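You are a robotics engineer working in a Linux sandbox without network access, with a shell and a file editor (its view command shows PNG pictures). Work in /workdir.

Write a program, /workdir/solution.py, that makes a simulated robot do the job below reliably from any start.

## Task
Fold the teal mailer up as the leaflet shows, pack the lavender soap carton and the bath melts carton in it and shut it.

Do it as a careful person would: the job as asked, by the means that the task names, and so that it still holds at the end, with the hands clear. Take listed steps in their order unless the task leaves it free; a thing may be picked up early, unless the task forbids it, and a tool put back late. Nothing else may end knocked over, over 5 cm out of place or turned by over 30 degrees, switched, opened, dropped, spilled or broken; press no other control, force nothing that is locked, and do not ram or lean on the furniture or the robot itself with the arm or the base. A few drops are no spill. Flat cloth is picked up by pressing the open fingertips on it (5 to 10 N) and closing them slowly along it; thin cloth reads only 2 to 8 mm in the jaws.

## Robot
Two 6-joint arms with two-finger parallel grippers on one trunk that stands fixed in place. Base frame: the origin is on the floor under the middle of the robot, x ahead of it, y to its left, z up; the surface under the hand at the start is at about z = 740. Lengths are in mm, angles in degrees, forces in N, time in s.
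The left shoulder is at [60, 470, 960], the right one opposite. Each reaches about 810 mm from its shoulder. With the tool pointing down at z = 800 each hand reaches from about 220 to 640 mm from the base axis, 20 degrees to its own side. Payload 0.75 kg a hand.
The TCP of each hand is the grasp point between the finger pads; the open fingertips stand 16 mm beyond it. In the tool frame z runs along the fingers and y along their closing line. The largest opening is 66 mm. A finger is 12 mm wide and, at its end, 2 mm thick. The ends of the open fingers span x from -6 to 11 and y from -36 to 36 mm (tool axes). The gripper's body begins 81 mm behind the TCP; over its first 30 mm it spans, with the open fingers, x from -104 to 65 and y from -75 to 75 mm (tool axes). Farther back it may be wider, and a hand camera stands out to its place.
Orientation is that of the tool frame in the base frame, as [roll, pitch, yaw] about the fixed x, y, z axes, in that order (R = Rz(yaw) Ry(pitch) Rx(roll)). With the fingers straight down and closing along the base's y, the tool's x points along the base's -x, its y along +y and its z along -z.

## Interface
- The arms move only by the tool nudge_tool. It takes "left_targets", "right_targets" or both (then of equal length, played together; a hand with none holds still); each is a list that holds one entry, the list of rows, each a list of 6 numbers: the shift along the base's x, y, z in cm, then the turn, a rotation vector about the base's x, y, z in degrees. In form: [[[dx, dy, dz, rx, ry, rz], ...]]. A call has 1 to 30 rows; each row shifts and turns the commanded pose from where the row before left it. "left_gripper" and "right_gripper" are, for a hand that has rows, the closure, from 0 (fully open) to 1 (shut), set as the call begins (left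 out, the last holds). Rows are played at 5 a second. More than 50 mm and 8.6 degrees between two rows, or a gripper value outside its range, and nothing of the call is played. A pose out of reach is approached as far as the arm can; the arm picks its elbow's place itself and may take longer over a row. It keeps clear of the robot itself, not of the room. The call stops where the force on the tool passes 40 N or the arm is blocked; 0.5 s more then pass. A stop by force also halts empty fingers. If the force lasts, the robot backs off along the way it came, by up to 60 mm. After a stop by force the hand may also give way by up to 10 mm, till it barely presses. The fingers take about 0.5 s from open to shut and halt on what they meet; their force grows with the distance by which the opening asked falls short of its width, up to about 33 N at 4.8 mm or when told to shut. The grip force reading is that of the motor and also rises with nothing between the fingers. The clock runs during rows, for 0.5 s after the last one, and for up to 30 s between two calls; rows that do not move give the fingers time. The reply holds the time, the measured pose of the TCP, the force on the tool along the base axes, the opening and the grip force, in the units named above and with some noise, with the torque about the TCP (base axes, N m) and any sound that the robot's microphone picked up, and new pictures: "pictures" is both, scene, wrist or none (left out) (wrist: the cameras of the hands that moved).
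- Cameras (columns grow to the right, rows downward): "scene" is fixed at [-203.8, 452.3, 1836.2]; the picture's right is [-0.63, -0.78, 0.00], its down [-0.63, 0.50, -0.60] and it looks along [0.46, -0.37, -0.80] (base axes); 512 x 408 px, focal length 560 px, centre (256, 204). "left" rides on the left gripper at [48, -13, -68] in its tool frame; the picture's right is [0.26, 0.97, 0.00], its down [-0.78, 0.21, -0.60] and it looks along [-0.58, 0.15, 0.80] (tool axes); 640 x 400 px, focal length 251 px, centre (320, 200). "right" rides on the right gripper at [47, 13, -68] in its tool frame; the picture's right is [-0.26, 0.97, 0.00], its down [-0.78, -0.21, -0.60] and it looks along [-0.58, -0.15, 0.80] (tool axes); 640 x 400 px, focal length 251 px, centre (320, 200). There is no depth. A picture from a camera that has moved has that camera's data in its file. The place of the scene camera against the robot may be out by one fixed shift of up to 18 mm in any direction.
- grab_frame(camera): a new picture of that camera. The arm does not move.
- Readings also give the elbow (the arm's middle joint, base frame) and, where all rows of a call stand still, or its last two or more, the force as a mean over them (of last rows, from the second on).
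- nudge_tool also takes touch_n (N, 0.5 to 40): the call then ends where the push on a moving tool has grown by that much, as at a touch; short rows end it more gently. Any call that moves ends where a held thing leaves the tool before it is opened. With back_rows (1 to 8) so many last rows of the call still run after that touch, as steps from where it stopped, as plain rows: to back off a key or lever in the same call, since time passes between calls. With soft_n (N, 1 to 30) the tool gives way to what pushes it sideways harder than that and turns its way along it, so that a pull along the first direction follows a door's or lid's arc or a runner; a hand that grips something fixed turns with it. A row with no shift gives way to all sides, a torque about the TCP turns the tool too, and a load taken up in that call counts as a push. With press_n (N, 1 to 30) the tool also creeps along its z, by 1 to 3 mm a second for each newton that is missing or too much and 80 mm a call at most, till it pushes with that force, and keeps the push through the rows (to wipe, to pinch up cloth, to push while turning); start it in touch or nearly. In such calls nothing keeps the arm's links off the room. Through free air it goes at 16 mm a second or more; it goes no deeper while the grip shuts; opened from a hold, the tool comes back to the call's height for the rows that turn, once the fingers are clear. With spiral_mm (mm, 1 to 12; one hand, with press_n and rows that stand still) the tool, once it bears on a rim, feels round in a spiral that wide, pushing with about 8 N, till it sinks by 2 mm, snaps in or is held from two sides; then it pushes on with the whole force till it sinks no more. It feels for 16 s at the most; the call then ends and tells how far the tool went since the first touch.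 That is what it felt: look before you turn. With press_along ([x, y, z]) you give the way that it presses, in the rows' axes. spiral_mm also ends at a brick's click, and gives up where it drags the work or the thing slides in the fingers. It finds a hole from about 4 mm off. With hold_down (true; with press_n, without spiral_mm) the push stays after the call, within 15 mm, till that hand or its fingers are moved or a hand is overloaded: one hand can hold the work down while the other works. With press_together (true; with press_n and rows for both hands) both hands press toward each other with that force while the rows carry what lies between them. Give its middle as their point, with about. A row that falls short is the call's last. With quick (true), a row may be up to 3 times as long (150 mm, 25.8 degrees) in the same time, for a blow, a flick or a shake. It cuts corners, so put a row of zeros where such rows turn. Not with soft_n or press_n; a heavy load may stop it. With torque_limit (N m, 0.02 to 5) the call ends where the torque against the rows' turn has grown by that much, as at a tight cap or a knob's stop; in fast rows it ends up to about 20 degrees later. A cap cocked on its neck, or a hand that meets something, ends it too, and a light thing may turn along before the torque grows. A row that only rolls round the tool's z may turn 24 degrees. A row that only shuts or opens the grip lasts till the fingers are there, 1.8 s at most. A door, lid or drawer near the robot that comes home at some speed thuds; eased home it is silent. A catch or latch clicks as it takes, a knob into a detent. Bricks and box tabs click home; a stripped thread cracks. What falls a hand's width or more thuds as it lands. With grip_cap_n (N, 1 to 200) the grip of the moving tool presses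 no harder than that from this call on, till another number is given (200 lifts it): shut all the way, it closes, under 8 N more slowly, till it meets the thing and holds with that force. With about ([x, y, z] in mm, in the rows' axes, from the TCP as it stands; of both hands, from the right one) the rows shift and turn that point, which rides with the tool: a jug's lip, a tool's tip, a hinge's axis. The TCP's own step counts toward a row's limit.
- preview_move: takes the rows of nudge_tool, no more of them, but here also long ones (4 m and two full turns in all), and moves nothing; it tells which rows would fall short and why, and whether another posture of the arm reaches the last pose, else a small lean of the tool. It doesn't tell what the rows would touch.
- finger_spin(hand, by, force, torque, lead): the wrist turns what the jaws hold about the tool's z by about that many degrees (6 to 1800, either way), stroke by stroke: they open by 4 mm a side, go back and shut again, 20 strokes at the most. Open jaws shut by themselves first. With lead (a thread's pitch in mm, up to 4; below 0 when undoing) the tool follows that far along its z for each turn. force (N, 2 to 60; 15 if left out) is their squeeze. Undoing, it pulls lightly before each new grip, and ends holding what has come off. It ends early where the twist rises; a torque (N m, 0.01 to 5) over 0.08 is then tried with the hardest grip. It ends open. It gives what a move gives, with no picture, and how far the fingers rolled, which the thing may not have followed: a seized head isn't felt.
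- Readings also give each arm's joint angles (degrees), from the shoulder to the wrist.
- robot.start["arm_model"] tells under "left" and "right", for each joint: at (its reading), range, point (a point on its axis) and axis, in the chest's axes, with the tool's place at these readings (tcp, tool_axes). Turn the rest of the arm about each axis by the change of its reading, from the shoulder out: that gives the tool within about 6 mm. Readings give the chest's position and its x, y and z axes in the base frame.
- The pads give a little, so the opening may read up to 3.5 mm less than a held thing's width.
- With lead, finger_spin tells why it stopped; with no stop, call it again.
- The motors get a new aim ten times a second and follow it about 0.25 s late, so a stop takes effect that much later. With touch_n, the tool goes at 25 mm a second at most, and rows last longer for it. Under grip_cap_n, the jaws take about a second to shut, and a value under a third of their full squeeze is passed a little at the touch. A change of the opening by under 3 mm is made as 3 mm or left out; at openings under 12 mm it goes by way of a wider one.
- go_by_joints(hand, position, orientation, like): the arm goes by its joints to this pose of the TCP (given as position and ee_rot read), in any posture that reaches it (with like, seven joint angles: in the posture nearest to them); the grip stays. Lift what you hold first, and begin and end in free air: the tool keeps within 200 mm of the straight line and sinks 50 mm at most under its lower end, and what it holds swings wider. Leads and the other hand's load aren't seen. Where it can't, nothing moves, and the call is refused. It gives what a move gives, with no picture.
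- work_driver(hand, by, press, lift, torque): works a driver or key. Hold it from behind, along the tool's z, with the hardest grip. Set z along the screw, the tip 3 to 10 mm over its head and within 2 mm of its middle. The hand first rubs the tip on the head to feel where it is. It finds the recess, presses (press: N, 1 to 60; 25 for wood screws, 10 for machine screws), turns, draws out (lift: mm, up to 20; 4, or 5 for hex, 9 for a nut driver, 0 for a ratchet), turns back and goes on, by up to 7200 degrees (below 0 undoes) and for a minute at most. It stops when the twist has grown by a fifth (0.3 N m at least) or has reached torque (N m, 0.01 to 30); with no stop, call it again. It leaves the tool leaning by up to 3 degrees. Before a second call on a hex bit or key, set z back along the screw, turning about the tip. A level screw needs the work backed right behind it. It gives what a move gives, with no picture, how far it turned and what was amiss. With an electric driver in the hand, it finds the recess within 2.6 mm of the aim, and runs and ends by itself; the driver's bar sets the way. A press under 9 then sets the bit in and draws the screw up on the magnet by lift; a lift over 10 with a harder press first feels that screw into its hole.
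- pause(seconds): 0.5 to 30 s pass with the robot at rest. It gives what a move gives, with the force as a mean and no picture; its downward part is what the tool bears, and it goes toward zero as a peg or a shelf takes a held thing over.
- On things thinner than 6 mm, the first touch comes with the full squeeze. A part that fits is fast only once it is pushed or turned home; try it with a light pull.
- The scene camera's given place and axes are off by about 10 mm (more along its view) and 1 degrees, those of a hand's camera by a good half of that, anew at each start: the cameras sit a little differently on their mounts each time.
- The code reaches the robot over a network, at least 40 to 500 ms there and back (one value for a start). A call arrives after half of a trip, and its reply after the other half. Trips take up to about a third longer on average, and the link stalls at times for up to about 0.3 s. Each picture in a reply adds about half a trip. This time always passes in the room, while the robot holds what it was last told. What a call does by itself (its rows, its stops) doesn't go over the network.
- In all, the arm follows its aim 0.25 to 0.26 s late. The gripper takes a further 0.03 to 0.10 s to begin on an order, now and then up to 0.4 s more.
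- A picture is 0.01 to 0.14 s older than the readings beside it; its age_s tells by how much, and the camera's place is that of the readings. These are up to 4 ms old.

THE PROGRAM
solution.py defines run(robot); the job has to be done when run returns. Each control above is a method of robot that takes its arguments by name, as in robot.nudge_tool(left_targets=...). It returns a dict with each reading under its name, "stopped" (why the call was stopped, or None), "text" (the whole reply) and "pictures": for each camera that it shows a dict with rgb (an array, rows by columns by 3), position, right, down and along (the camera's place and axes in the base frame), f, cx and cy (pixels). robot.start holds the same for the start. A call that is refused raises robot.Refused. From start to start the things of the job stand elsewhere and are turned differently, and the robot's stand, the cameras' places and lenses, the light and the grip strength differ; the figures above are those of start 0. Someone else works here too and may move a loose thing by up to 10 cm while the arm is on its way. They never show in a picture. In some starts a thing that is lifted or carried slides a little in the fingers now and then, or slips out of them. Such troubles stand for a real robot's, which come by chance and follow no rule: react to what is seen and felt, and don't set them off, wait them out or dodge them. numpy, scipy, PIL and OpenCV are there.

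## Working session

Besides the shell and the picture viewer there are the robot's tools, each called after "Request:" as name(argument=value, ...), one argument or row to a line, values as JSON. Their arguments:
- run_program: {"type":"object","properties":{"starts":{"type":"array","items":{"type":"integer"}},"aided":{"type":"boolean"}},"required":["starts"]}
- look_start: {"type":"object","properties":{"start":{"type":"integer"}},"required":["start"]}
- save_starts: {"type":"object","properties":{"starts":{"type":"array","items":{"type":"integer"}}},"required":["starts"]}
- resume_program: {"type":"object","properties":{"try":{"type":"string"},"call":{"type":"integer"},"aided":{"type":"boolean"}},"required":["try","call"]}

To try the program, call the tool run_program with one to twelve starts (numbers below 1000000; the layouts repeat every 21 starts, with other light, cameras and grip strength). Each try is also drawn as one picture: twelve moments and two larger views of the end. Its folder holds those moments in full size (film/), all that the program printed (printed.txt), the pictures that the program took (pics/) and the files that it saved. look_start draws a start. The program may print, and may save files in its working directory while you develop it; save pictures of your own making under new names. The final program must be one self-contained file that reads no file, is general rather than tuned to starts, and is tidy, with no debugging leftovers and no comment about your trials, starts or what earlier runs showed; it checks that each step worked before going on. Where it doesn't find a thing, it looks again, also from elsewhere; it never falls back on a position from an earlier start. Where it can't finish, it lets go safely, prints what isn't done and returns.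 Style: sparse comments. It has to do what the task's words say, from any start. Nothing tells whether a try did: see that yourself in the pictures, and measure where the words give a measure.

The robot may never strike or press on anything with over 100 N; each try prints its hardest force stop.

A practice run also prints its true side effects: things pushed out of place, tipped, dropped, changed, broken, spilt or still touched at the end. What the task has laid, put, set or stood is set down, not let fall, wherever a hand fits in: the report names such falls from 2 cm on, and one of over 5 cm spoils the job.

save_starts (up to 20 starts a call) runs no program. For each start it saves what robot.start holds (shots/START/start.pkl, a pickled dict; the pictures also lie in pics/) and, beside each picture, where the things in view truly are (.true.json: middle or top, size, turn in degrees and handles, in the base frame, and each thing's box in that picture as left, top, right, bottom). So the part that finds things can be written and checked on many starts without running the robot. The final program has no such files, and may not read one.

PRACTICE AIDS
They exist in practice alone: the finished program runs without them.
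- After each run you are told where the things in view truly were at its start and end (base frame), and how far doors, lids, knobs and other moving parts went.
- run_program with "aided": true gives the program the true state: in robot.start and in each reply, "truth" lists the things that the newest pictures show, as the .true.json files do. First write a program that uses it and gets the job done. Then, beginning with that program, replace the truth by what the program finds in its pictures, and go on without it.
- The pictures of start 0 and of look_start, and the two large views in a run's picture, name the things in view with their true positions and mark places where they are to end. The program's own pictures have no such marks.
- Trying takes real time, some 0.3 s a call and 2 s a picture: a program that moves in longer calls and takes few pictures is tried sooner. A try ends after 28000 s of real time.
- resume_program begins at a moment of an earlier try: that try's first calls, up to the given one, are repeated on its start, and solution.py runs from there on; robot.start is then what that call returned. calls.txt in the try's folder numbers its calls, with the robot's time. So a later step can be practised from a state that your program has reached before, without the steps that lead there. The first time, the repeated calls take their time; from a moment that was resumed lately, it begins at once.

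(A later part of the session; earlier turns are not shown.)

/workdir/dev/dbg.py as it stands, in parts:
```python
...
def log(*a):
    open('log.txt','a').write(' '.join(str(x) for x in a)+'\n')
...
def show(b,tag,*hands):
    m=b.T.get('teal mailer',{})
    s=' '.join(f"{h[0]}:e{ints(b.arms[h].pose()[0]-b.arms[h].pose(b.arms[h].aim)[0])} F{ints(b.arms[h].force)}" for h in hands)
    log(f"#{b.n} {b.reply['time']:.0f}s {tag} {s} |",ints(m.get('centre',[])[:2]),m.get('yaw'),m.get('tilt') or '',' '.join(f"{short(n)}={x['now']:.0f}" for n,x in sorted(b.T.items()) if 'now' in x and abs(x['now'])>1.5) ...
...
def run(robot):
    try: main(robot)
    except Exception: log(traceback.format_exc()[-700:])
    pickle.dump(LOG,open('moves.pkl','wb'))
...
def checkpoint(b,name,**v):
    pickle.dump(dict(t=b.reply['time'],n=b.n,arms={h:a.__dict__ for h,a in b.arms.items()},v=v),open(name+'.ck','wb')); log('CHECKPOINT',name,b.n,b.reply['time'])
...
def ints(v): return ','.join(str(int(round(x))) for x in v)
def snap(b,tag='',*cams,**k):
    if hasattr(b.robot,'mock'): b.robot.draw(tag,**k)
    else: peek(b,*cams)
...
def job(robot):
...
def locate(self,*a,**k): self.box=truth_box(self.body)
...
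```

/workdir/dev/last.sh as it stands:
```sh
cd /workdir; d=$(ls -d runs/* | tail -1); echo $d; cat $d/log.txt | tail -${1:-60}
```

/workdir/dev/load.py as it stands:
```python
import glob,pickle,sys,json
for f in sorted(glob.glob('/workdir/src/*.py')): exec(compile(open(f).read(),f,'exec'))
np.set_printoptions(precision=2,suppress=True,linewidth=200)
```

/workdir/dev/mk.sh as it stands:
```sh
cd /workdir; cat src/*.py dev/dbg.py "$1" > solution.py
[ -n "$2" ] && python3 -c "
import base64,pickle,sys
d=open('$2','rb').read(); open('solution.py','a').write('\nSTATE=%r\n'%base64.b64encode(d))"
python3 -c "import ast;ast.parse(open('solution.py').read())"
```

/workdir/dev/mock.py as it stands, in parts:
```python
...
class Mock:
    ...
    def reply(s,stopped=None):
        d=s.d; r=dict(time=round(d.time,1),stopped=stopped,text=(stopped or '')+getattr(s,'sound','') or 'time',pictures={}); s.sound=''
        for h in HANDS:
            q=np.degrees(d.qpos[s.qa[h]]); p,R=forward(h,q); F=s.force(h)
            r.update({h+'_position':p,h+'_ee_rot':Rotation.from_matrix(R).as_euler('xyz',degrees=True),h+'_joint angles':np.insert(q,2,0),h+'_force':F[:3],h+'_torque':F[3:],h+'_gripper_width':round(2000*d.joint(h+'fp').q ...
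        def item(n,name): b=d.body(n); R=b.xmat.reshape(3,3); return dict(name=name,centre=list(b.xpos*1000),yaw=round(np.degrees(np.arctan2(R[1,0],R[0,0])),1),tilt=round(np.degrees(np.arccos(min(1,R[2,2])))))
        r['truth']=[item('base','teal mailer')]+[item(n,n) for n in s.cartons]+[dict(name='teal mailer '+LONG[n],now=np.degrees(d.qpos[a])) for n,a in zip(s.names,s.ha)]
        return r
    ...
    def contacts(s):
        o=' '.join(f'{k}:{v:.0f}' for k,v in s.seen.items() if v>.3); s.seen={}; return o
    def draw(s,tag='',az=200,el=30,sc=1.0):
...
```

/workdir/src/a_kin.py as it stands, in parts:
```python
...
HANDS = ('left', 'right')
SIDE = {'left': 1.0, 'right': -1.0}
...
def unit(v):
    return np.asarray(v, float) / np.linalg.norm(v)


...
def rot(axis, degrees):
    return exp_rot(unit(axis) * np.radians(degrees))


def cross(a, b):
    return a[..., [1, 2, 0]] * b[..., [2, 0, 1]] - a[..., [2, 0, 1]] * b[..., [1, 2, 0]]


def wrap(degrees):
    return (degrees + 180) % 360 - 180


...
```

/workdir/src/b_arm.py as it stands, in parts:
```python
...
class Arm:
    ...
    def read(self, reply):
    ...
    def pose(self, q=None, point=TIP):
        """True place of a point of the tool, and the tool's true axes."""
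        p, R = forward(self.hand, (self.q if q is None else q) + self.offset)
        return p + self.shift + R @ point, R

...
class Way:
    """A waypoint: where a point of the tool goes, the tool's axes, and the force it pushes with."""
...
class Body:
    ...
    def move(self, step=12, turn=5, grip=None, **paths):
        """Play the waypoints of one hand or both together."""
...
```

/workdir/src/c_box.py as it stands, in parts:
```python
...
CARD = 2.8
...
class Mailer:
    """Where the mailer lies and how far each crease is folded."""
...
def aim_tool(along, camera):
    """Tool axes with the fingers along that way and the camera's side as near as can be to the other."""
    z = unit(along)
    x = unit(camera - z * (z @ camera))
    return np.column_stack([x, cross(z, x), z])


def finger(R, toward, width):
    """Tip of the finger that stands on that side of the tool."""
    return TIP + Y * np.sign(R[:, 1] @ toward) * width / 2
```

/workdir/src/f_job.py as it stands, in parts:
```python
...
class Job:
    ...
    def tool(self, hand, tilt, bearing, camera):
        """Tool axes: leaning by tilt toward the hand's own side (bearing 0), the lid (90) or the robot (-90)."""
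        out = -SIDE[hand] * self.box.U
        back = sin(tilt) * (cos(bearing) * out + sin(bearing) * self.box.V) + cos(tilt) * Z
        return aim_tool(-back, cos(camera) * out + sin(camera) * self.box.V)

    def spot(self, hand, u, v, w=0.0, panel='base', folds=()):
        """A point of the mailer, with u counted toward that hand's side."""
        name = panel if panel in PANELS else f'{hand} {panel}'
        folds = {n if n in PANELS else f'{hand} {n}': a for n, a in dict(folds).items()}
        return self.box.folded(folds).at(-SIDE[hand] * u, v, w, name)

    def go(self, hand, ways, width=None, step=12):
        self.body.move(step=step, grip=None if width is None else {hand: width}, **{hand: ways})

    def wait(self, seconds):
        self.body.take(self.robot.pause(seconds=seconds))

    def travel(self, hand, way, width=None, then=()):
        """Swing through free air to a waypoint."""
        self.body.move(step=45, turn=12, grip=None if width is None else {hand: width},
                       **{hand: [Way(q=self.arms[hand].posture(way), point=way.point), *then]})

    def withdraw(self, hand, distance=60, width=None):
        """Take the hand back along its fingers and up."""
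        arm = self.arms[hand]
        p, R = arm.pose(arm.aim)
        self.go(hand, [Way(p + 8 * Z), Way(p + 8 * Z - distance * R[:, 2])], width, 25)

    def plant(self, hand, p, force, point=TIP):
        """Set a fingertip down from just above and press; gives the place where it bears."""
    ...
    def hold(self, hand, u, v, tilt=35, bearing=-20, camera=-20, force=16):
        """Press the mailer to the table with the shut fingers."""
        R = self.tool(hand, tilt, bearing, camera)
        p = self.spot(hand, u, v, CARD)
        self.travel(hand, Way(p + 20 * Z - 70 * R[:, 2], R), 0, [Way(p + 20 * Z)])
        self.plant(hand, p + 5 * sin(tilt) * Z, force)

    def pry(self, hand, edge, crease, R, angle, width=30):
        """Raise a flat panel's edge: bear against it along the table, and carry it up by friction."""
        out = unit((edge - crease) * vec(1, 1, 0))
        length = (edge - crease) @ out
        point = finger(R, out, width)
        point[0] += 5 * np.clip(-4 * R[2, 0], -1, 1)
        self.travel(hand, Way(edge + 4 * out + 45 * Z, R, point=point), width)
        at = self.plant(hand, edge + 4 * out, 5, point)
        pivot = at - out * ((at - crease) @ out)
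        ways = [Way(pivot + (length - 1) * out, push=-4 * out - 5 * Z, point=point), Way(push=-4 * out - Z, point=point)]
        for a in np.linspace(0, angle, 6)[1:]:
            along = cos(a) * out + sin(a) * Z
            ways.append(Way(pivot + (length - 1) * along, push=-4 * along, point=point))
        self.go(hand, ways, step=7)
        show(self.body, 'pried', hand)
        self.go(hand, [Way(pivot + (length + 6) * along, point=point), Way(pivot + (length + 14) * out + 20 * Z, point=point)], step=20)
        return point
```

```bash
cd /workdir; python3 - <<'E'
s=open('src/f_job.py').read()
i=s.index("    def pry(")
s=s[:i]+'''    def pry(self, hand, edge, out, pivot, axis, R, angle, turn=0.0, force=4):
        """Raise a flat panel's edge: bear against it along the table, and carry it round its crease by friction."""
        width = 30
        point = finger(R, out, width) + X * np.clip(-20 * R[2, 0], -5, 5) * -1
        self.travel(hand, Way(edge + 4 * out + 45 * Z, R, point=point), width)
        at = self.plant(hand, edge + 4 * out, 5, point)
        edge = edge + Z * (at - edge)[2] - out
        pivot = pivot + Z * (edge - pivot)[2]
        ways = [Way(edge, push=-force * out - 5 * Z, point=point), Way(push=-force * out - Z, point=point)]
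        for a in np.linspace(0, angle, 6)[1:]:
            swing = rot(axis, a)
            ways.append(Way(pivot + swing @ (edge - pivot), rot(axis, turn * a) @ R, -force * swing @ out, point))
        self.go(hand, ways, step=8)
        show(self.body, 'pried', hand)
        return ways[-1].p, swing @ out, point
'''
s=s.replace("X * np.clip(-20 * R[2, 0], -5, 5) * -1","X * np.clip(-20 * R[2, 0], -5, 5)")
open('src/f_job.py','w').write(s)
E
cat > dev/e12.py <<'E'
def main(robot):
    j,b=job(robot); h='right'; o='left'
    j.hold(o,0,10); show(b,'hold',o); j.locate()
    m=j.box; side=-SIDE[h]*m.U; out=unit(.35*side+.94*m.V); along=np.cross(out,Z)*np.sign(np.cross(out,Z)@side)
    R=aim_tool(-(Z+np.tan(np.radians(28))*along+np.tan(np.radians(15))*out),along)
    p,d,pt=j.pry(h,j.spot(h,101,216),out,m.at(0,56.3),m.U,R,45,.5); j.wait(1.5); show(b,'held',h); snap(b,'pried','right','scene',az=300)
    j.go(h,[Way(p+12*d,point=pt),Way(p+20*d+100*side,point=pt)],step=20); show(b,'off',h); j.locate()
    def way(a,u,w,t=78,lid=8): return Way(j.spot(h,u,262,w,'tuck',{'back':a,'lid':lid}),j.tool(h,t,0,-90))
    j.travel(h,way(14,150,0,65,0),0,[way(14,60,0,65,0)]); show(b,'under',h); snap(b,'under','right',az=300)
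    for a,u,w in((30,58,-8),(50,56,-8),(75,55,-8),(100,55,-8)):
        j.go(h,way(a,u,w)); show(b,f'{a} {ints(j.arms[h].q)}',h)
        if a in(100,): snap(b,str(a),'right','scene',az=300)
    j.wait(3); j.go(h,[way(75,55,-8,78,4),way(50,55,-8,78,0),way(50,150,-15,78,0)],step=20); show(b,'rel',h)
    j.withdraw(o); j.locate(); j.hold(o,150,10,35,-20); j.locate()
    def way(a,u,s,w,t,be): return Way(j.spot(h,u,56.3+s,w,'back',{'back':a}),j.tool(h,t,be,-90))
    j.go(h,[way(50,150,125,-25,75,15),way(50,75,125,-25,75,15)],step=25)
    for a,u,s,w,t,be in((80,55,120,-3,65,28),(105,40,115,-3,50,30),(120,30,110,-3,40,25),(138,25,110,-3,35,15)):
        j.go(h,way(a,u,s,w,t,be)); show(b,f'{a} {ints(j.arms[h].q)}',h)
    snap(b,'138','scene'); j.wait(7); show(b,'held',h); j.go(h,[way(110,40,115,-3,50,30),way(70,55,125,-3,65,28)],step=20); show(b,'rel',h); snap(b,'end','scene')
    checkpoint(b,'back')
E
sh dev/mk.sh dev/e12.py; python3 dev/mock.py x=310,y=0,yaw=-90
```

```text
#7 13s hold l:e0,0,0 F1,-2,20 | 310,0 -90.0   l_tipp~base:5 l_tipm~base:5
#11 28s pried r:e1,-1,-1 F7,1,1 | 309,0 -90.1  BW=38 L=8 RLW=3 l_tipp~base:5 l_tipm~base:5 r_tipm~table:11 r_tipm~right wing:5
#12 29s held r:e-11,7,-3 F3,2,0 | 309,0 -90.1  BW=16 l_tipp~base:5 l_tipm~base:5 r_tipm~right wing:4
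#13 31s off r:e0,0,0 F3,2,0 | 309,0 -90.1  BW=15 l_tipp~base:5 l_tipm~base:5
#14 36s under r:e5,-9,-4 F-8,-6,2 | 310,0 -88.4  BW=14 l_tipp~base:6 l_tipm~base:6 r_tipp~tuck:2 r_tipm~tuck:2
#15 38s 30 21,56,71,93,65,-35 r:e6,-10,-5 F4,-1,-3 | 311,0 -88.1  BW=30 L=4 l_tipp~base:5 l_tipm~base:5 r_tipp~tuck:2 r_tipm~tuck:2
#16 40s 50 24,43,87,96,63,-38 r:e9,-11,-5 F5,-2,-3 | 311,1 -87.3  BW=47 L=8 TF=2 l_tipp~base:9 l_tipm~base:9 r_tipp~tuck:3 r_tipm~tuck:3
#17 42s 75 28,28,107,103,60,-45 r:e13,-13,-5 F4,-4,-2 | 313,2 -86.2  BW=72 L=8 TF=2 l_tipp~base:12 l_tipm~base:12 r_tipp~tuck:4 r_tipm~tuck:4
#18 44s 100 34,19,124,115,57,-56 r:e29,-18,-4 F8,-9,-3 | 311,2 -87.1  BW=83 L=20 TF=6 l_tipp~base:17 l_tipm~base:17 r_tipp~tuck:6 r_tipm~tuck:6 l_rail~lid:11 l_bracket~tuck:1
#20 51s rel r:e0,0,0 F4,1,-1 | 313,5 -85.8  BW=43 L=10 l_rail~lid:5 l_bracket~tuck:2 l_tipp~base:14 l_tipm~base:14 r_tipp~tuck:7 r_tipm~tuck:7
#27 65s 80 30,49,74,68,78,-18 r:e5,-4,0 F6,1,-2 | 311,5 -86.0 4 BW=70 LFE=2 LOW=2 LWT=2 L=15 l_tipp~base:10 l_tipm~base:10 l_tipp~left outer:10 l_tipm~left outer:10 r_fingerp~right wing:2 r_fingerp~lid:1 r_tipp~lid:1 r_tipm~lid:1
#28 66s 105 36,39,84,56,66,-4 r:e17,-9,3 F8,-1,2 | 307,5 -87.3 1 BW=88 LLW=-7 L=16 l_tipp~left outer:11 l_tipm~left outer:11 r_tipp~lid:3 r_tipm~lid:3 l_bracket~left wing:3
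#29 68s 120 42,33,90,49,54,5 r:e25,-10,8 F8,-3,6 | 305,6 -88.1  BW=96 LLW=-30 L=16 l_bracket~left wing:6 l_tipp~left outer:14 l_tipm~left outer:14 r_tipp~lid:8 r_tipm~lid:8
#30 69s 138 45,28,99,49,40,8 r:e53,-13,27 F13,-9,19 | 301,7 -89.5  BW=89 LLW=-30 L=30 TF=6 l_bracket~left wing:16 l_tipp~left outer:20 l_tipm~left outer:20 r_tipp~lid:10 r_tipm~lid:10 r_cam~tuck:10
#31 76s held r:e43,-10,24 F10,-7,13 | 293,8 -92.7  BW=91 LLW=-30 L=28 TF=4 l_bracket~left wing:14 l_tipp~left outer:18 l_tipm~left outer:18 r_cam~tuck:7 r_tipp~lid:10 r_tipm~lid:10
#32 78s rel r:e0,0,0 F-5,-3,1 | 288,8 -94.5  BW=51 LLW=-10 L=16 l_bracket~left wing:12 l_tipp~left outer:14 l_tipm~left outer:14 r_cam~tuck:4 r_tipp~lid:8 r_tipm~lid:8 r_fingerp~lid:0 r_fingerp~tuck:0
CHECKPOINT back 32 78.2
 real 18s
```

```bash
cd /workdir; cat >> src/f_job.py <<'E'

    def drag(self, goal, grips, tools):
        """Slide the mailer to a new place under a fingertip of each hand."""
        start, force = self.box, 9
        for h in HANDS:
            p, R = start.at(*grips[h], CARD), tools[h]
            self.travel(h, Way(p + 20 * Z - 60 * R[:, 2], R), 0, [Way(p + 20 * Z)])
        first = {h: self.plant(h, start.at(*grips[h], CARD + 2.5), force) for h in HANDS}
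        paths = {h: [] for h in HANDS}
        for t in np.linspace(0, 1, 5)[1:]:
            box = Mailer(start.x + (goal.x - start.x) * t, start.y + (goal.y - start.y) * t, start.yaw + wrap(goal.yaw - start.yaw) * t)
            for h, path in paths.items():
                p = box.at(0, 0) + box.R @ start.R.T @ (first[h] - start.at(0, 0))
                path.append(Way(p, push=force * (0.4 * unit(p - (path[-1].p if path else first[h]) + 1e-6) - Z)))
        self.body.move(step=12, **paths)
        show(self.body, 'dragged', *HANDS)
        self.body.move(**{h: Way(push=-3 * Z) for h in HANDS})
        ends = {h: self.arms[h].pose() for h in HANDS}
        self.body.move(step=25, **{h: [Way(p + 8 * Z), Way(p + 8 * Z - 60 * R[:, 2])] for h, (p, R) in ends.items()})
E
cat > dev/e12.py <<'E'
def main(robot):
    j,b=job(robot); h='right'; o='left'
    j.drag(Mailer(300,0,-90),{'left':(-70,20),'right':(70,20)},{x:j.tool(x,30,0,0) for x in HANDS}); j.locate()
    j.hold(o,10,-10,48,-5,90); show(b,'hold',o); j.locate()
    m=j.box; side=-SIDE[h]*m.U; out=unit(.35*side+.94*m.V); along=np.cross(out,Z)*np.sign(np.cross(out,Z)@side)
    R=aim_tool(-(Z+np.tan(np.radians(28))*along+np.tan(np.radians(15))*out),along)
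    checkpoint(b,'held')
    p,d,pt=j.pry(h,j.spot(h,101,216),out,m.at(0,56.3),m.U,R,45,.5); j.wait(1.5); show(b,'held',h); snap(b,'pried','right','scene',az=300)
    j.go(h,[Way(p+12*d,point=pt),Way(p+20*d+100*side,point=pt)],step=20); show(b,'off',h); j.locate()
    if j.box.folds['back']<8: return
    def way(a,u,w,t=70,lid=8): return Way(j.spot(h,u,262,w,'tuck',{'back':a,'lid':lid}),j.tool(h,t,0,-90))
    j.travel(h,way(12,150,-12,62,0),0,[way(12,60,-12,62,0)]); show(b,'under',h); snap(b,'under','right',az=300)
    for a,u,w in((30,58,-8),(50,56,-8),(75,55,-8),(95,55,-8)):
        j.go(h,way(a,u,w)); show(b,f'{a} {ints(j.arms[h].q)}',h)
        if a in(95,): snap(b,str(a),'right','scene',az=300)
    j.wait(3); j.go(h,[way(75,55,-8,70,4),way(50,55,-8,70,0),way(50,150,-15,70,0)],step=20); show(b,'rel',h)
    j.withdraw(o); j.locate(); j.hold(o,150,10,40,0,90); j.locate()
    def way(a,u,s,w,t,be): return Way(j.spot(h,u,56.3+s,w,'back',{'back':a}),j.tool(h,t,be,-90))
    j.go(h,[way(50,150,125,-25,75,15),way(50,75,125,-25,75,15)],step=25)
    for a,u,s,w,t,be in((80,55,120,-3,65,28),(105,40,115,-3,50,30),(120,30,110,-3,40,25),(138,25,110,-3,35,15)):
        j.go(h,way(a,u,s,w,t,be)); show(b,f'{a} {ints(j.arms[h].q)}',h)
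    snap(b,'138','scene'); j.wait(7); show(b,'held',h); j.go(h,[way(110,40,115,-3,50,30),way(70,55,125,-3,65,28)],step=20); show(b,'rel',h); snap(b,'end','scene')
    checkpoint(b,'back')
E
sed -i "s/if v>.3); s.seen/if v>.3 and not ('_tip' in k and v>4 and ('base' in k or 'outer' in k))); s.seen/" dev/mock.py
sh dev/mk.sh dev/e12.py; python3 dev/mock.py
```

```text
#12 22s dragged l:e8,4,0 F8,0,9 r:e4,-1,0 F7,3,9 | 309,3 -92.0   
#21 40s hold l:e0,0,0 F1,-1,18 | 308,2 -91.9   l_bracket~deck:13
CHECKPOINT held 21 40.1
#25 53s pried r:e1,-1,-1 F7,2,1 | 308,2 -92.0  BW=38 L=8 RLW=3 l_bracket~deck:5 r_tipm~table:11 r_tipm~right wing:5
#26 54s held r:e-11,7,-3 F2,2,0 | 308,2 -92.0  BW=14 l_bracket~deck:4 r_tipm~right wing:5
#27 57s off r:e0,0,0 F3,2,0 | 308,2 -92.0  BW=15 l_bracket~deck:3
#28 62s under r:e0,0,0 F-6,-3,2 | 308,2 -92.0  BW=15 l_bracket~deck:3 r_fingerp~tuck:1
#29 64s 30 23,51,75,87,58,-30 r:e0,-2,-3 F4,0,-3 | 308,3 -92.0  BW=34 L=5 l_bracket~deck:3 r_fingerp~tuck:3
#30 66s 50 26,38,89,89,56,-32 r:e3,-5,-4 F4,-1,-3 | 308,3 -91.8  BW=51 L=8 TF=2 r_fingerp~tuck:4 l_bracket~deck:3
#31 68s 75 31,24,107,96,52,-36 r:e4,-3,-1 F4,0,-1 | 308,3 -91.7  BW=74 L=9 TF=3 r_fingerp~tuck:4 l_bracket~deck:3
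#32 70s 95 38,15,121,105,48,-44 r:e4,-2,-1 F4,2,-1 | 308,3 -91.7  BW=93 L=11 TF=2 l_bracket~deck:3 r_fingerp~tuck:2 r_fingerm~tuck:3
#34 76s rel r:e0,0,0 F4,1,-1 | 308,3 -91.8  BW=48 L=2 l_bracket~deck:3 r_fingerm~tuck:2 l_cam~left wing:1 r_fingerp~tuck:2
#43 92s 80 30,43,86,72,72,-23 r:e4,-3,-1 F5,1,-2 | 308,3 -92.0 3 BW=75 LFE=2 LOW=2 LWT=2 L=6 l_bracket~deck:18 r_fingerp~right wing:1 r_fingerp~lid:1 r_tipp~lid:1 r_tipm~lid:1
#44 94s 105 38,35,92,60,60,-5 r:e7,-4,1 F5,0,0 | 307,3 -92.4 1 BW=98 L=9 r_tipp~lid:2 r_tipm~lid:2
#45 95s 120 45,31,97,52,49,7 r:e7,-3,2 F4,0,1 | 307,3 -92.5  BW=112 L=9 r_tipp~lid:2 r_tipm~lid:2
#46 96s 138 51,28,104,51,35,12 r:e6,-3,2 F3,0,1 | 306,3 -92.6  BW=130 L=10 r_tipp~lid:2 r_tipm~lid:2
#47 103s held r:e4,-2,1 F3,1,0 | 305,3 -93.1  BW=131 L=8 r_tipp~lid:2 r_tipm~lid:2
#48 106s rel r:e0,0,0 F-4,-2,1 | 305,3 -93.2  BW=75 L=2 r_tipp~lid:1 r_tipm~lid:1
CHECKPOINT back 48 105.6
 real 20s
```

```bash
cd /workdir; sed -i 's/Mailer(300,0,-90)/Mailer(310,0,-90)/; s/j.hold(o,10,-10,48,-5,90)/j.hold(o,10,-12,48,8,90)/; s/j.hold(o,150,10,40,0,90)/j.hold(o,150,10,40,8,90)/' dev/e12.py; sh dev/mk.sh dev/e12.py
```

```text
(no output)
```

Request:
run_program(
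  starts=[15],
  aided=true,
)

```text
start 15: the program ran to its end; ended at 25 s after 16 calls; force stops 0; side effects: gift box is still touched; picture: runs/018_start15/film.png
truly, at the start (base frame, mm): teal mailer middle [348.0, 19.0, 741.0], turned -96.0 degrees; lavender soap carton middle [535.0, 204.0, 749.0], turned 55.0 degrees; teal mailer inside top [352.0, 19.0, 743.0], turned -96.0 degrees; bath melts carton middle [442.0, -269.0, 749.0], turned -25.0 degrees; teal mailer right inner wall middle [327.0, -174.0, 741.0], turned to 0.0 degrees (shut 90.0, open 0.0); teal mailer right wall top middle [330.0, -140.0, 741.0], turned to 0.0 degrees (shut 90.0, open 0.0); teal mailer right outer wall middle [334.0, -105.0, 741.0], turned to -0.0 degrees (shut 90.0, open 0.0); teal mailer right front ear middle [249.0, -86.0, 741.0], turned to -0.0 degrees (shut 90.0, open 0.0); teal mailer right back ear middle [422.0, -105.0, 741.0], turned to 0.0 degrees (shut 90.0, open 0.0); teal mailer front wall middle [261.0, 29.0, 741.0], turned to 0.0 degrees (shut 90.0, open 0.0); teal mailer right lid wing middle [510.0, -105.0, 741.0], turned to 0.0 degrees (shut 90.0, open 0.0); teal mailer back wall middle [436.0, 9.0, 741.0], turned to -0.0 degrees (shut 90.0, open 0.0); teal mailer lid middle [521.0, 0.0, 741.0], turned to -0.0 degrees (shut 90.0, open 0.0); teal mailer left front ear middle [275.0, 143.0, 741.0], turned to -0.0 degrees (shut 90.0, open 0.0); teal mailer left outer wall middle [362.0, 143.0, 741.0], turned to -0.0 degrees (shut 90.0, open 0.0)
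truly, at the end (base frame, mm): teal mailer middle [317.0, 2.0, 741.0], turned -93.0 degrees; lavender soap carton middle [535.0, 204.0, 749.0], turned 55.0 degrees; bath melts carton middle [442.0, -269.0, 749.0], turned -25.0 degrees; teal mailer left outer wall middle [324.0, 127.0, 741.0], turned to 0.0 degrees (shut 90.0, open 0.0); teal mailer right outer wall middle [310.0, -123.0, 742.0], turned to 0.0 degrees (shut 90.0, open 0.0); teal mailer right back ear middle [397.0, -118.0, 742.0], turned to 0.0 degrees (shut 90.0, open 0.0); teal mailer left back ear middle [409.0, 112.0, 742.0], turned to 0.0 degrees (shut 90.0, open 0.0); teal mailer right wall top middle [308.0, -158.0, 742.0], turned to -0.0 degrees (shut 90.0, open 0.0); teal mailer back wall middle [405.0, -3.0, 741.0], turned to 0.0 degrees (shut 90.0, open 0.0); teal mailer left front ear middle [236.0, 121.0, 742.0], turned to 0.0 degrees (shut 90.0, open 0.0); teal mailer right front ear middle [224.0, -108.0, 742.0], turned to 0.0 degrees (shut 90.0, open 0.0); teal mailer left inner wall middle [327.0, 196.0, 741.0], turned to -0.0 degrees (shut 90.0, open 0.0); teal mailer right inner wall middle [306.0, -192.0, 742.0], turned to -0.0 degrees (shut 90.0, open 0.0); teal mailer front wall middle [229.0, 7.0, 742.0], turned to 0.0 degrees (shut 90.0, open 0.0); teal mailer right lid wing middle [485.0, -113.0, 742.0], turned to 0.0 degrees (shut 90.0, open 0.0); teal mailer left lid wing middle [497.0, 97.0, 742.0], turned to 0.0 degrees (shut 90.0, open 0.0)
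truly, parts that move: teal mailer right inner wall turns from 90 (shut) to 0 (open) degrees: 0 at the start, 0 to 0 on the way, -0 at the end; teal mailer right wall top turns from 90 (shut) to 0 (open) degrees: 0 at the start, 0 to 0 on the way, -0 at the end; teal mailer right outer wall turns from 90 (shut) to 0 (open) degrees: -0 at the start, -0 to -0 on the way, 0 at the end; teal mailer right front ear turns from 90 (shut) to 0 (open) degrees: -0 at the start, -0 to -0 on the way, 0 at the end; teal mailer right back ear turns from 90 (shut) to 0 (open) degrees: 0 at the start, 0 to 0 on the way, 0 at the end; teal mailer front wall turns from 90 (shut) to 0 (open) degrees: 0 at the start, 0 to 0 on the way, 0 at the end; teal mailer right lid wing turns from 90 (shut) to 0 (open) degrees: 0 at the start, 0 to 0 on the way, 0 at the end; teal mailer back wall turns from 90 (shut) to 0 (open) degrees: -0 at the start, -0 to -0 on the way, 0 at the end
```

```bash
cd /workdir; sh dev/last.sh 40
```

```text
runs/018_start15
:.0f}s {tag} {s} |",ints(m.get('centre',[])[:2]),m.get('yaw'),m.get('tilt') or '',' '.join(f"{short(n)}={x['now']:.0f}" for n,x in sorted(b.T.items()) if 'now' in x and abs(x['now'])>1.5),b.robot.contacts() if hasattr(b.robot,'mock') else '')
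                                                                                                                                                                                                                             ~~~~~~~~~~~~~~~~^^
           ~~~~~~~~~~~~^^
Refused: no such method
```

```bash
cd /workdir; sed -i "s/hasattr(b.robot,'mock')/type(b.robot).__name__=='Mock'/g" dev/dbg.py; sed -i "s/log(traceback.format_exc()\[-700:\])/log(*[l[:150] for l in traceback.format_exc().split('\\\\n') if l.strip(' ~^')][-7:])/" dev/dbg.py; grep -n "format_exc" dev/dbg.py; sh dev/mk.sh dev/e12.py
```

```text
34:    except Exception: log(*[l[:150] for l in traceback.format_exc().split('\n') if l.strip(' ~^')][-7:])
```

Request:
run_program(
  starts=[15],
  aided=true,
)

```text
start 15: the program ran to its end; ended at 65 s after 36 calls; force stops 0; side effects: gift box is still touched; picture: runs/019_start15/film.png
truly, at the start (base frame, mm): teal mailer middle [348.0, 19.0, 741.0], turned -96.0 degrees; lavender soap carton middle [535.0, 204.0, 749.0], turned 55.0 degrees; teal mailer inside top [352.0, 19.0, 743.0], turned -96.0 degrees; bath melts carton middle [442.0, -269.0, 749.0], turned -25.0 degrees; teal mailer right inner wall middle [327.0, -174.0, 741.0], turned to 0.0 degrees (shut 90.0, open 0.0); teal mailer right wall top middle [330.0, -140.0, 741.0], turned to 0.0 degrees (shut 90.0, open 0.0); teal mailer right outer wall middle [334.0, -105.0, 741.0], turned to -0.0 degrees (shut 90.0, open 0.0); teal mailer right front ear middle [249.0, -86.0, 741.0], turned to -0.0 degrees (shut 90.0, open 0.0); teal mailer right back ear middle [422.0, -105.0, 741.0], turned to 0.0 degrees (shut 90.0, open 0.0); teal mailer front wall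 middle [261.0, 29.0, 741.0], turned to 0.0 degrees (shut 90.0, open 0.0); teal mailer right lid wing middle [510.0, -105.0, 741.0], turned to 0.0 degrees (shut 90.0, open 0.0); teal mailer back wall middle [436.0, 9.0, 741.0], turned to -0.0 degrees (shut 90.0, open 0.0); teal mailer lid middle [521.0, 0.0, 741.0], turned to -0.0 degrees (shut 90.0, open 0.0); teal mailer left front ear middle [275.0, 143.0, 741.0], turned to -0.0 degrees (shut 90.0, open 0.0); teal mailer left outer wall middle [362.0, 143.0, 741.0], turned to -0.0 degrees (shut 90.0, open 0.0)
truly, at the end (base frame, mm): teal mailer middle [316.0, 3.0, 741.0], turned -93.0 degrees; lavender soap carton middle [535.0, 204.0, 749.0], turned 55.0 degrees; teal mailer inside top [320.0, 2.0, 743.0], turned -93.0 degrees; bath melts carton middle [442.0, -269.0, 749.0], turned -25.0 degrees; teal mailer front wall middle [228.0, 7.0, 742.0], turned to 0.0 degrees (shut 90.0, open 0.0); teal mailer back wall middle [404.0, -2.0, 744.0], turned to 5.2 degrees (shut 90.0, open 0.0); teal mailer left outer wall middle [322.0, 127.0, 742.0], turned to 0.0 degrees (shut 90.0, open 0.0); teal mailer left back ear middle [408.0, 113.0, 744.0], turned to 0.0 degrees (shut 90.0, open 0.0); teal mailer left wall top middle [324.0, 162.0, 742.0], turned to -0.0 degrees (shut 90.0, open 0.0); teal mailer right outer wall middle [309.0, -122.0, 742.0], turned to 0.0 degrees (shut 90.0, open 0.0); teal mailer right front ear middle [223.0, -108.0, 742.0], turned to 0.0 degrees (shut 90.0, open 0.0); teal mailer right lid wing middle [485.0, -111.0, 751.0], turned to 0.7 degrees (shut 90.0, open 0.0); teal mailer right back ear middle [396.0, -117.0, 744.0], turned to 0.0 degrees (shut 90.0, open 0.0); teal mailer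 left inner wall middle [326.0, 197.0, 742.0], turned to -0.0 degrees (shut 90.0, open 0.0); teal mailer right wall top middle [308.0, -157.0, 742.0], turned to -0.0 degrees (shut 90.0, open 0.0); teal mailer lid middle [490.0, -6.0, 751.0], turned to -1.6 degrees (shut 90.0, open 0.0)
truly, parts that move: teal mailer right inner wall turns from 90 (shut) to 0 (open) degrees: 0 at the start, 0 to 0 on the way, -0 at the end; teal mailer right wall top turns from 90 (shut) to 0 (open) degrees: 0 at the start, 0 to 0 on the way, -0 at the end; teal mailer right outer wall turns from 90 (shut) to 0 (open) degrees: -0 at the start, -0 to -0 on the way, 0 at the end; teal mailer right front ear turns from 90 (shut) to 0 (open) degrees: -0 at the start, -0 to -0 on the way, 0 at the end; teal mailer right back ear turns from 90 (shut) to 0 (open) degrees: 0 at the start, 0 to 0 on the way, 0 at the end; teal mailer front wall turns from 90 (shut) to 0 (open) degrees: 0 at the start, 0 to 0 on the way, 0 at the end; teal mailer right lid wing turns from 90 (shut) to 0 (open) degrees: 0 at the start, 0 to 0.7 on the way, 0.7 at the end; teal mailer back wall turns from 90 (shut) to 0 (open) degrees: -0 at the start, -0 to 5.2 on the way, 5.2 at the end
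```

```bash
cd /workdir; sh dev/last.sh 40
```

```text
runs/019_start15
#16 26s dragged l:e4,4,0 F6,2,7 r:e2,-1,0 F1,-3,15 | 317,3 -93.0   
#25 45s hold l:e0,0,0 F2,-3,15 | 316,3 -93.0   
CHECKPOINT held 25 44.6
#32 60s pried r:e-9,7,-5 F3,2,-2 | 316,3 -93.0  BW=5 L=-2 
#33 62s held r:e-10,6,-5 F3,2,-1 | 316,3 -93.0  BW=5 L=-2 
#36 65s off r:e1,0,1 F2,2,-2 | 316,3 -93.0  BW=5 L=-2 
```

```bash
cd /workdir; cat > dev/e13.py <<'E'
def main(robot):
    j,b=job(robot); h='right'; m=j.box
    for tilt,side,N in ((15,0,3),(15,0,7),(30,0,5),(2,0,5),(15,28,5),(-12,0,5)):
        j.locate(); m=j.box; out=m.U
        R=aim_tool(-(Z+np.tan(np.radians(tilt))*out-np.tan(np.radians(side))*m.V),-m.V)
        log('--',tilt,side,N)
        p,d,pt=j.pry(h,j.spot(h,225,0),out,m.at(100,0),-m.V,R,9,0,N)
        o=[]
        for k in range(8):
            j.wait(.5+k*.3); s=sum(b.T[f'right {n}']['now'] for n in('outer wall','wall top','inner wall')); o.append(f"{b.reply['time']:.0f}:{s:.0f}")
            if s<4: break
        log(*o)
        j.go(h,[Way(p+10*d,point=pt),Way(p+10*d+20*Z,point=pt)],step=20)
E
sh dev/mk.sh dev/e13.py runs/019_start15/held.ck
```

```text
(no output)
```

Request:
resume_program(
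  try="runs/019_start15",
  call=25,
  aided=true,
)

```text
start 15: the program ran to its end; ended at 140 s after 51 calls; force stops 0; side effects: gift box is still touched; picture: runs/020_start15/film.png
truly, at the start (base frame, mm): teal mailer middle [348.0, 19.0, 741.0], turned -96.0 degrees; lavender soap carton middle [535.0, 204.0, 749.0], turned 55.0 degrees; teal mailer inside top [352.0, 19.0, 743.0], turned -96.0 degrees; bath melts carton middle [442.0, -269.0, 749.0], turned -25.0 degrees; teal mailer right inner wall middle [327.0, -174.0, 741.0], turned to 0.0 degrees (shut 90.0, open 0.0); teal mailer right wall top middle [330.0, -140.0, 741.0], turned to 0.0 degrees (shut 90.0, open 0.0); teal mailer right outer wall middle [334.0, -105.0, 741.0], turned to -0.0 degrees (shut 90.0, open 0.0); teal mailer right front ear middle [249.0, -86.0, 741.0], turned to -0.0 degrees (shut 90.0, open 0.0); teal mailer right back ear middle [422.0, -105.0, 741.0], turned to 0.0 degrees (shut 90.0, open 0.0); teal mailer front wall middle [261.0, 29.0, 741.0], turned to 0.0 degrees (shut 90.0, open 0.0); teal mailer right lid wing middle [510.0, -105.0, 741.0], turned to 0.0 degrees (shut 90.0, open 0.0); teal mailer back wall middle [436.0, 9.0, 741.0], turned to -0.0 degrees (shut 90.0, open 0.0); teal mailer lid middle [521.0, 0.0, 741.0], turned to -0.0 degrees (shut 90.0, open 0.0); teal mailer left front ear middle [275.0, 143.0, 741.0], turned to -0.0 degrees (shut 90.0, open 0.0); teal mailer left outer wall middle [362.0, 143.0, 741.0], turned to -0.0 degrees (shut 90.0, open 0.0)
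truly, at the end (base frame, mm): teal mailer middle [316.0, 4.0, 741.0], turned -92.0 degrees; lavender soap carton middle [535.0, 204.0, 749.0], turned 55.0 degrees; teal mailer inside top [320.0, 4.0, 743.0], turned -92.0 degrees; bath melts carton middle [442.0, -269.0, 749.0], turned -25.0 degrees; teal mailer right inner wall middle [309.0, -190.0, 742.0], turned to 0.2 degrees (shut 90.0, open 0.0); teal mailer right wall top middle [310.0, -155.0, 742.0], turned to 0.1 degrees (shut 90.0, open 0.0); teal mailer front wall middle [229.0, 8.0, 742.0], turned to 0.0 degrees (shut 90.0, open 0.0); teal mailer right outer wall middle [311.0, -120.0, 742.0], turned to 0.3 degrees (shut 90.0, open 0.0); teal mailer back wall middle [405.0, 1.0, 741.0], turned to -0.0 degrees (shut 90.0, open 0.0); teal mailer left outer wall middle [321.0, 129.0, 742.0], turned to 0.0 degrees (shut 90.0, open 0.0); teal mailer left front ear middle [234.0, 123.0, 742.0], turned to 0.0 degrees (shut 90.0, open 0.0); teal mailer right back ear middle [398.0, -114.0, 742.0], turned to 0.0 degrees (shut 90.0, open 0.0); teal mailer left back ear middle [408.0, 116.0, 742.0], turned to 0.0 degrees (shut 90.0, open 0.0); teal mailer left wall top middle [323.0, 164.0, 742.0], turned to -0.0 degrees (shut 90.0, open 0.0); teal mailer left inner wall middle [324.0, 198.0, 742.0], turned to -0.0 degrees (shut 90.0, open 0.0); teal mailer lid middle [491.0, -3.0, 741.0], turned to 0.0 degrees (shut 90.0, open 0.0)
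truly, parts that move: teal mailer right inner wall turns from 90 (shut) to 0 (open) degrees: 0 at the start, -0.1 to 9.7 on the way, 0.2 at the end; teal mailer right wall top turns from 90 (shut) to 0 (open) degrees: 0 at the start, -0.1 to 9.5 on the way, 0.1 at the end; teal mailer right outer wall turns from 90 (shut) to 0 (open) degrees: -0 at the start, -0 to 3.8 on the way, 0.3 at the end; teal mailer right front ear turns from 90 (shut) to 0 (open) degrees: -0 at the start, -0 to -0 on the way, 0 at the end; teal mailer right back ear turns from 90 (shut) to 0 (open) degrees: 0 at the start, 0 to 0 on the way, 0 at the end; teal mailer front wall turns from 90 (shut) to 0 (open) degrees: 0 at the start, 0 to 0 on the way, 0 at the end; teal mailer right lid wing turns from 90 (shut) to 0 (open) degrees: 0 at the start, 0 to 0 on the way, 0 at the end; teal mailer back wall turns from 90 (shut) to 0 (open) degrees: -0 at the start, -0 to -0 on the way, -0 at the end
```

```bash
cd /workdir; sh dev/last.sh 40
```

```text
runs/020_start15
-- 15 0 3
#30 54s pried r:e0,-1,-1 F0,-6,-1 | 316,3 -93.0  RIW=4 ROW=4 RWT=4 
55:13 57:13 58:13 60:13 63:14 65:14 68:15 71:15
-- 15 0 7
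#44 80s pried r:e1,0,-1 F-1,-8,-2 | 316,3 -93.0  RIW=6 ROW=2 RWT=6 
81:16 82:17 84:17 86:18 88:18 91:19 94:19 97:19
-- 30 0 5
#58 106s pried r:e2,0,-1 F-1,-6,-2 | 316,4 -92.0  RIW=5 ROW=3 RWT=6 
108:14 109:15 111:16 113:16 115:17 118:18 120:18 124:18
-- 2 0 5
#71 133s pried r:e-1,10,2 F0,0,-2 | 316,4 -92.0   
134:1
-- 15 28 5
  File "solution.py", line 478, in move     _move(self,*a,**k)   File "solution.py", line 234, in move     plan, rows, states = self.plan(paths, step, turn), {h: [] for h in paths}, []   File "solution.py", line 227, in plan     raise Failed(f'the {h} arm cannot reach {np.round(p0 + d * t)} ({error:.0f}, {q.round()})') <run_path>.Failed: the right arm cannot reach [ 308. -225.  744.] (5, [  52.   21.  140. -116.   17.  171.])
```

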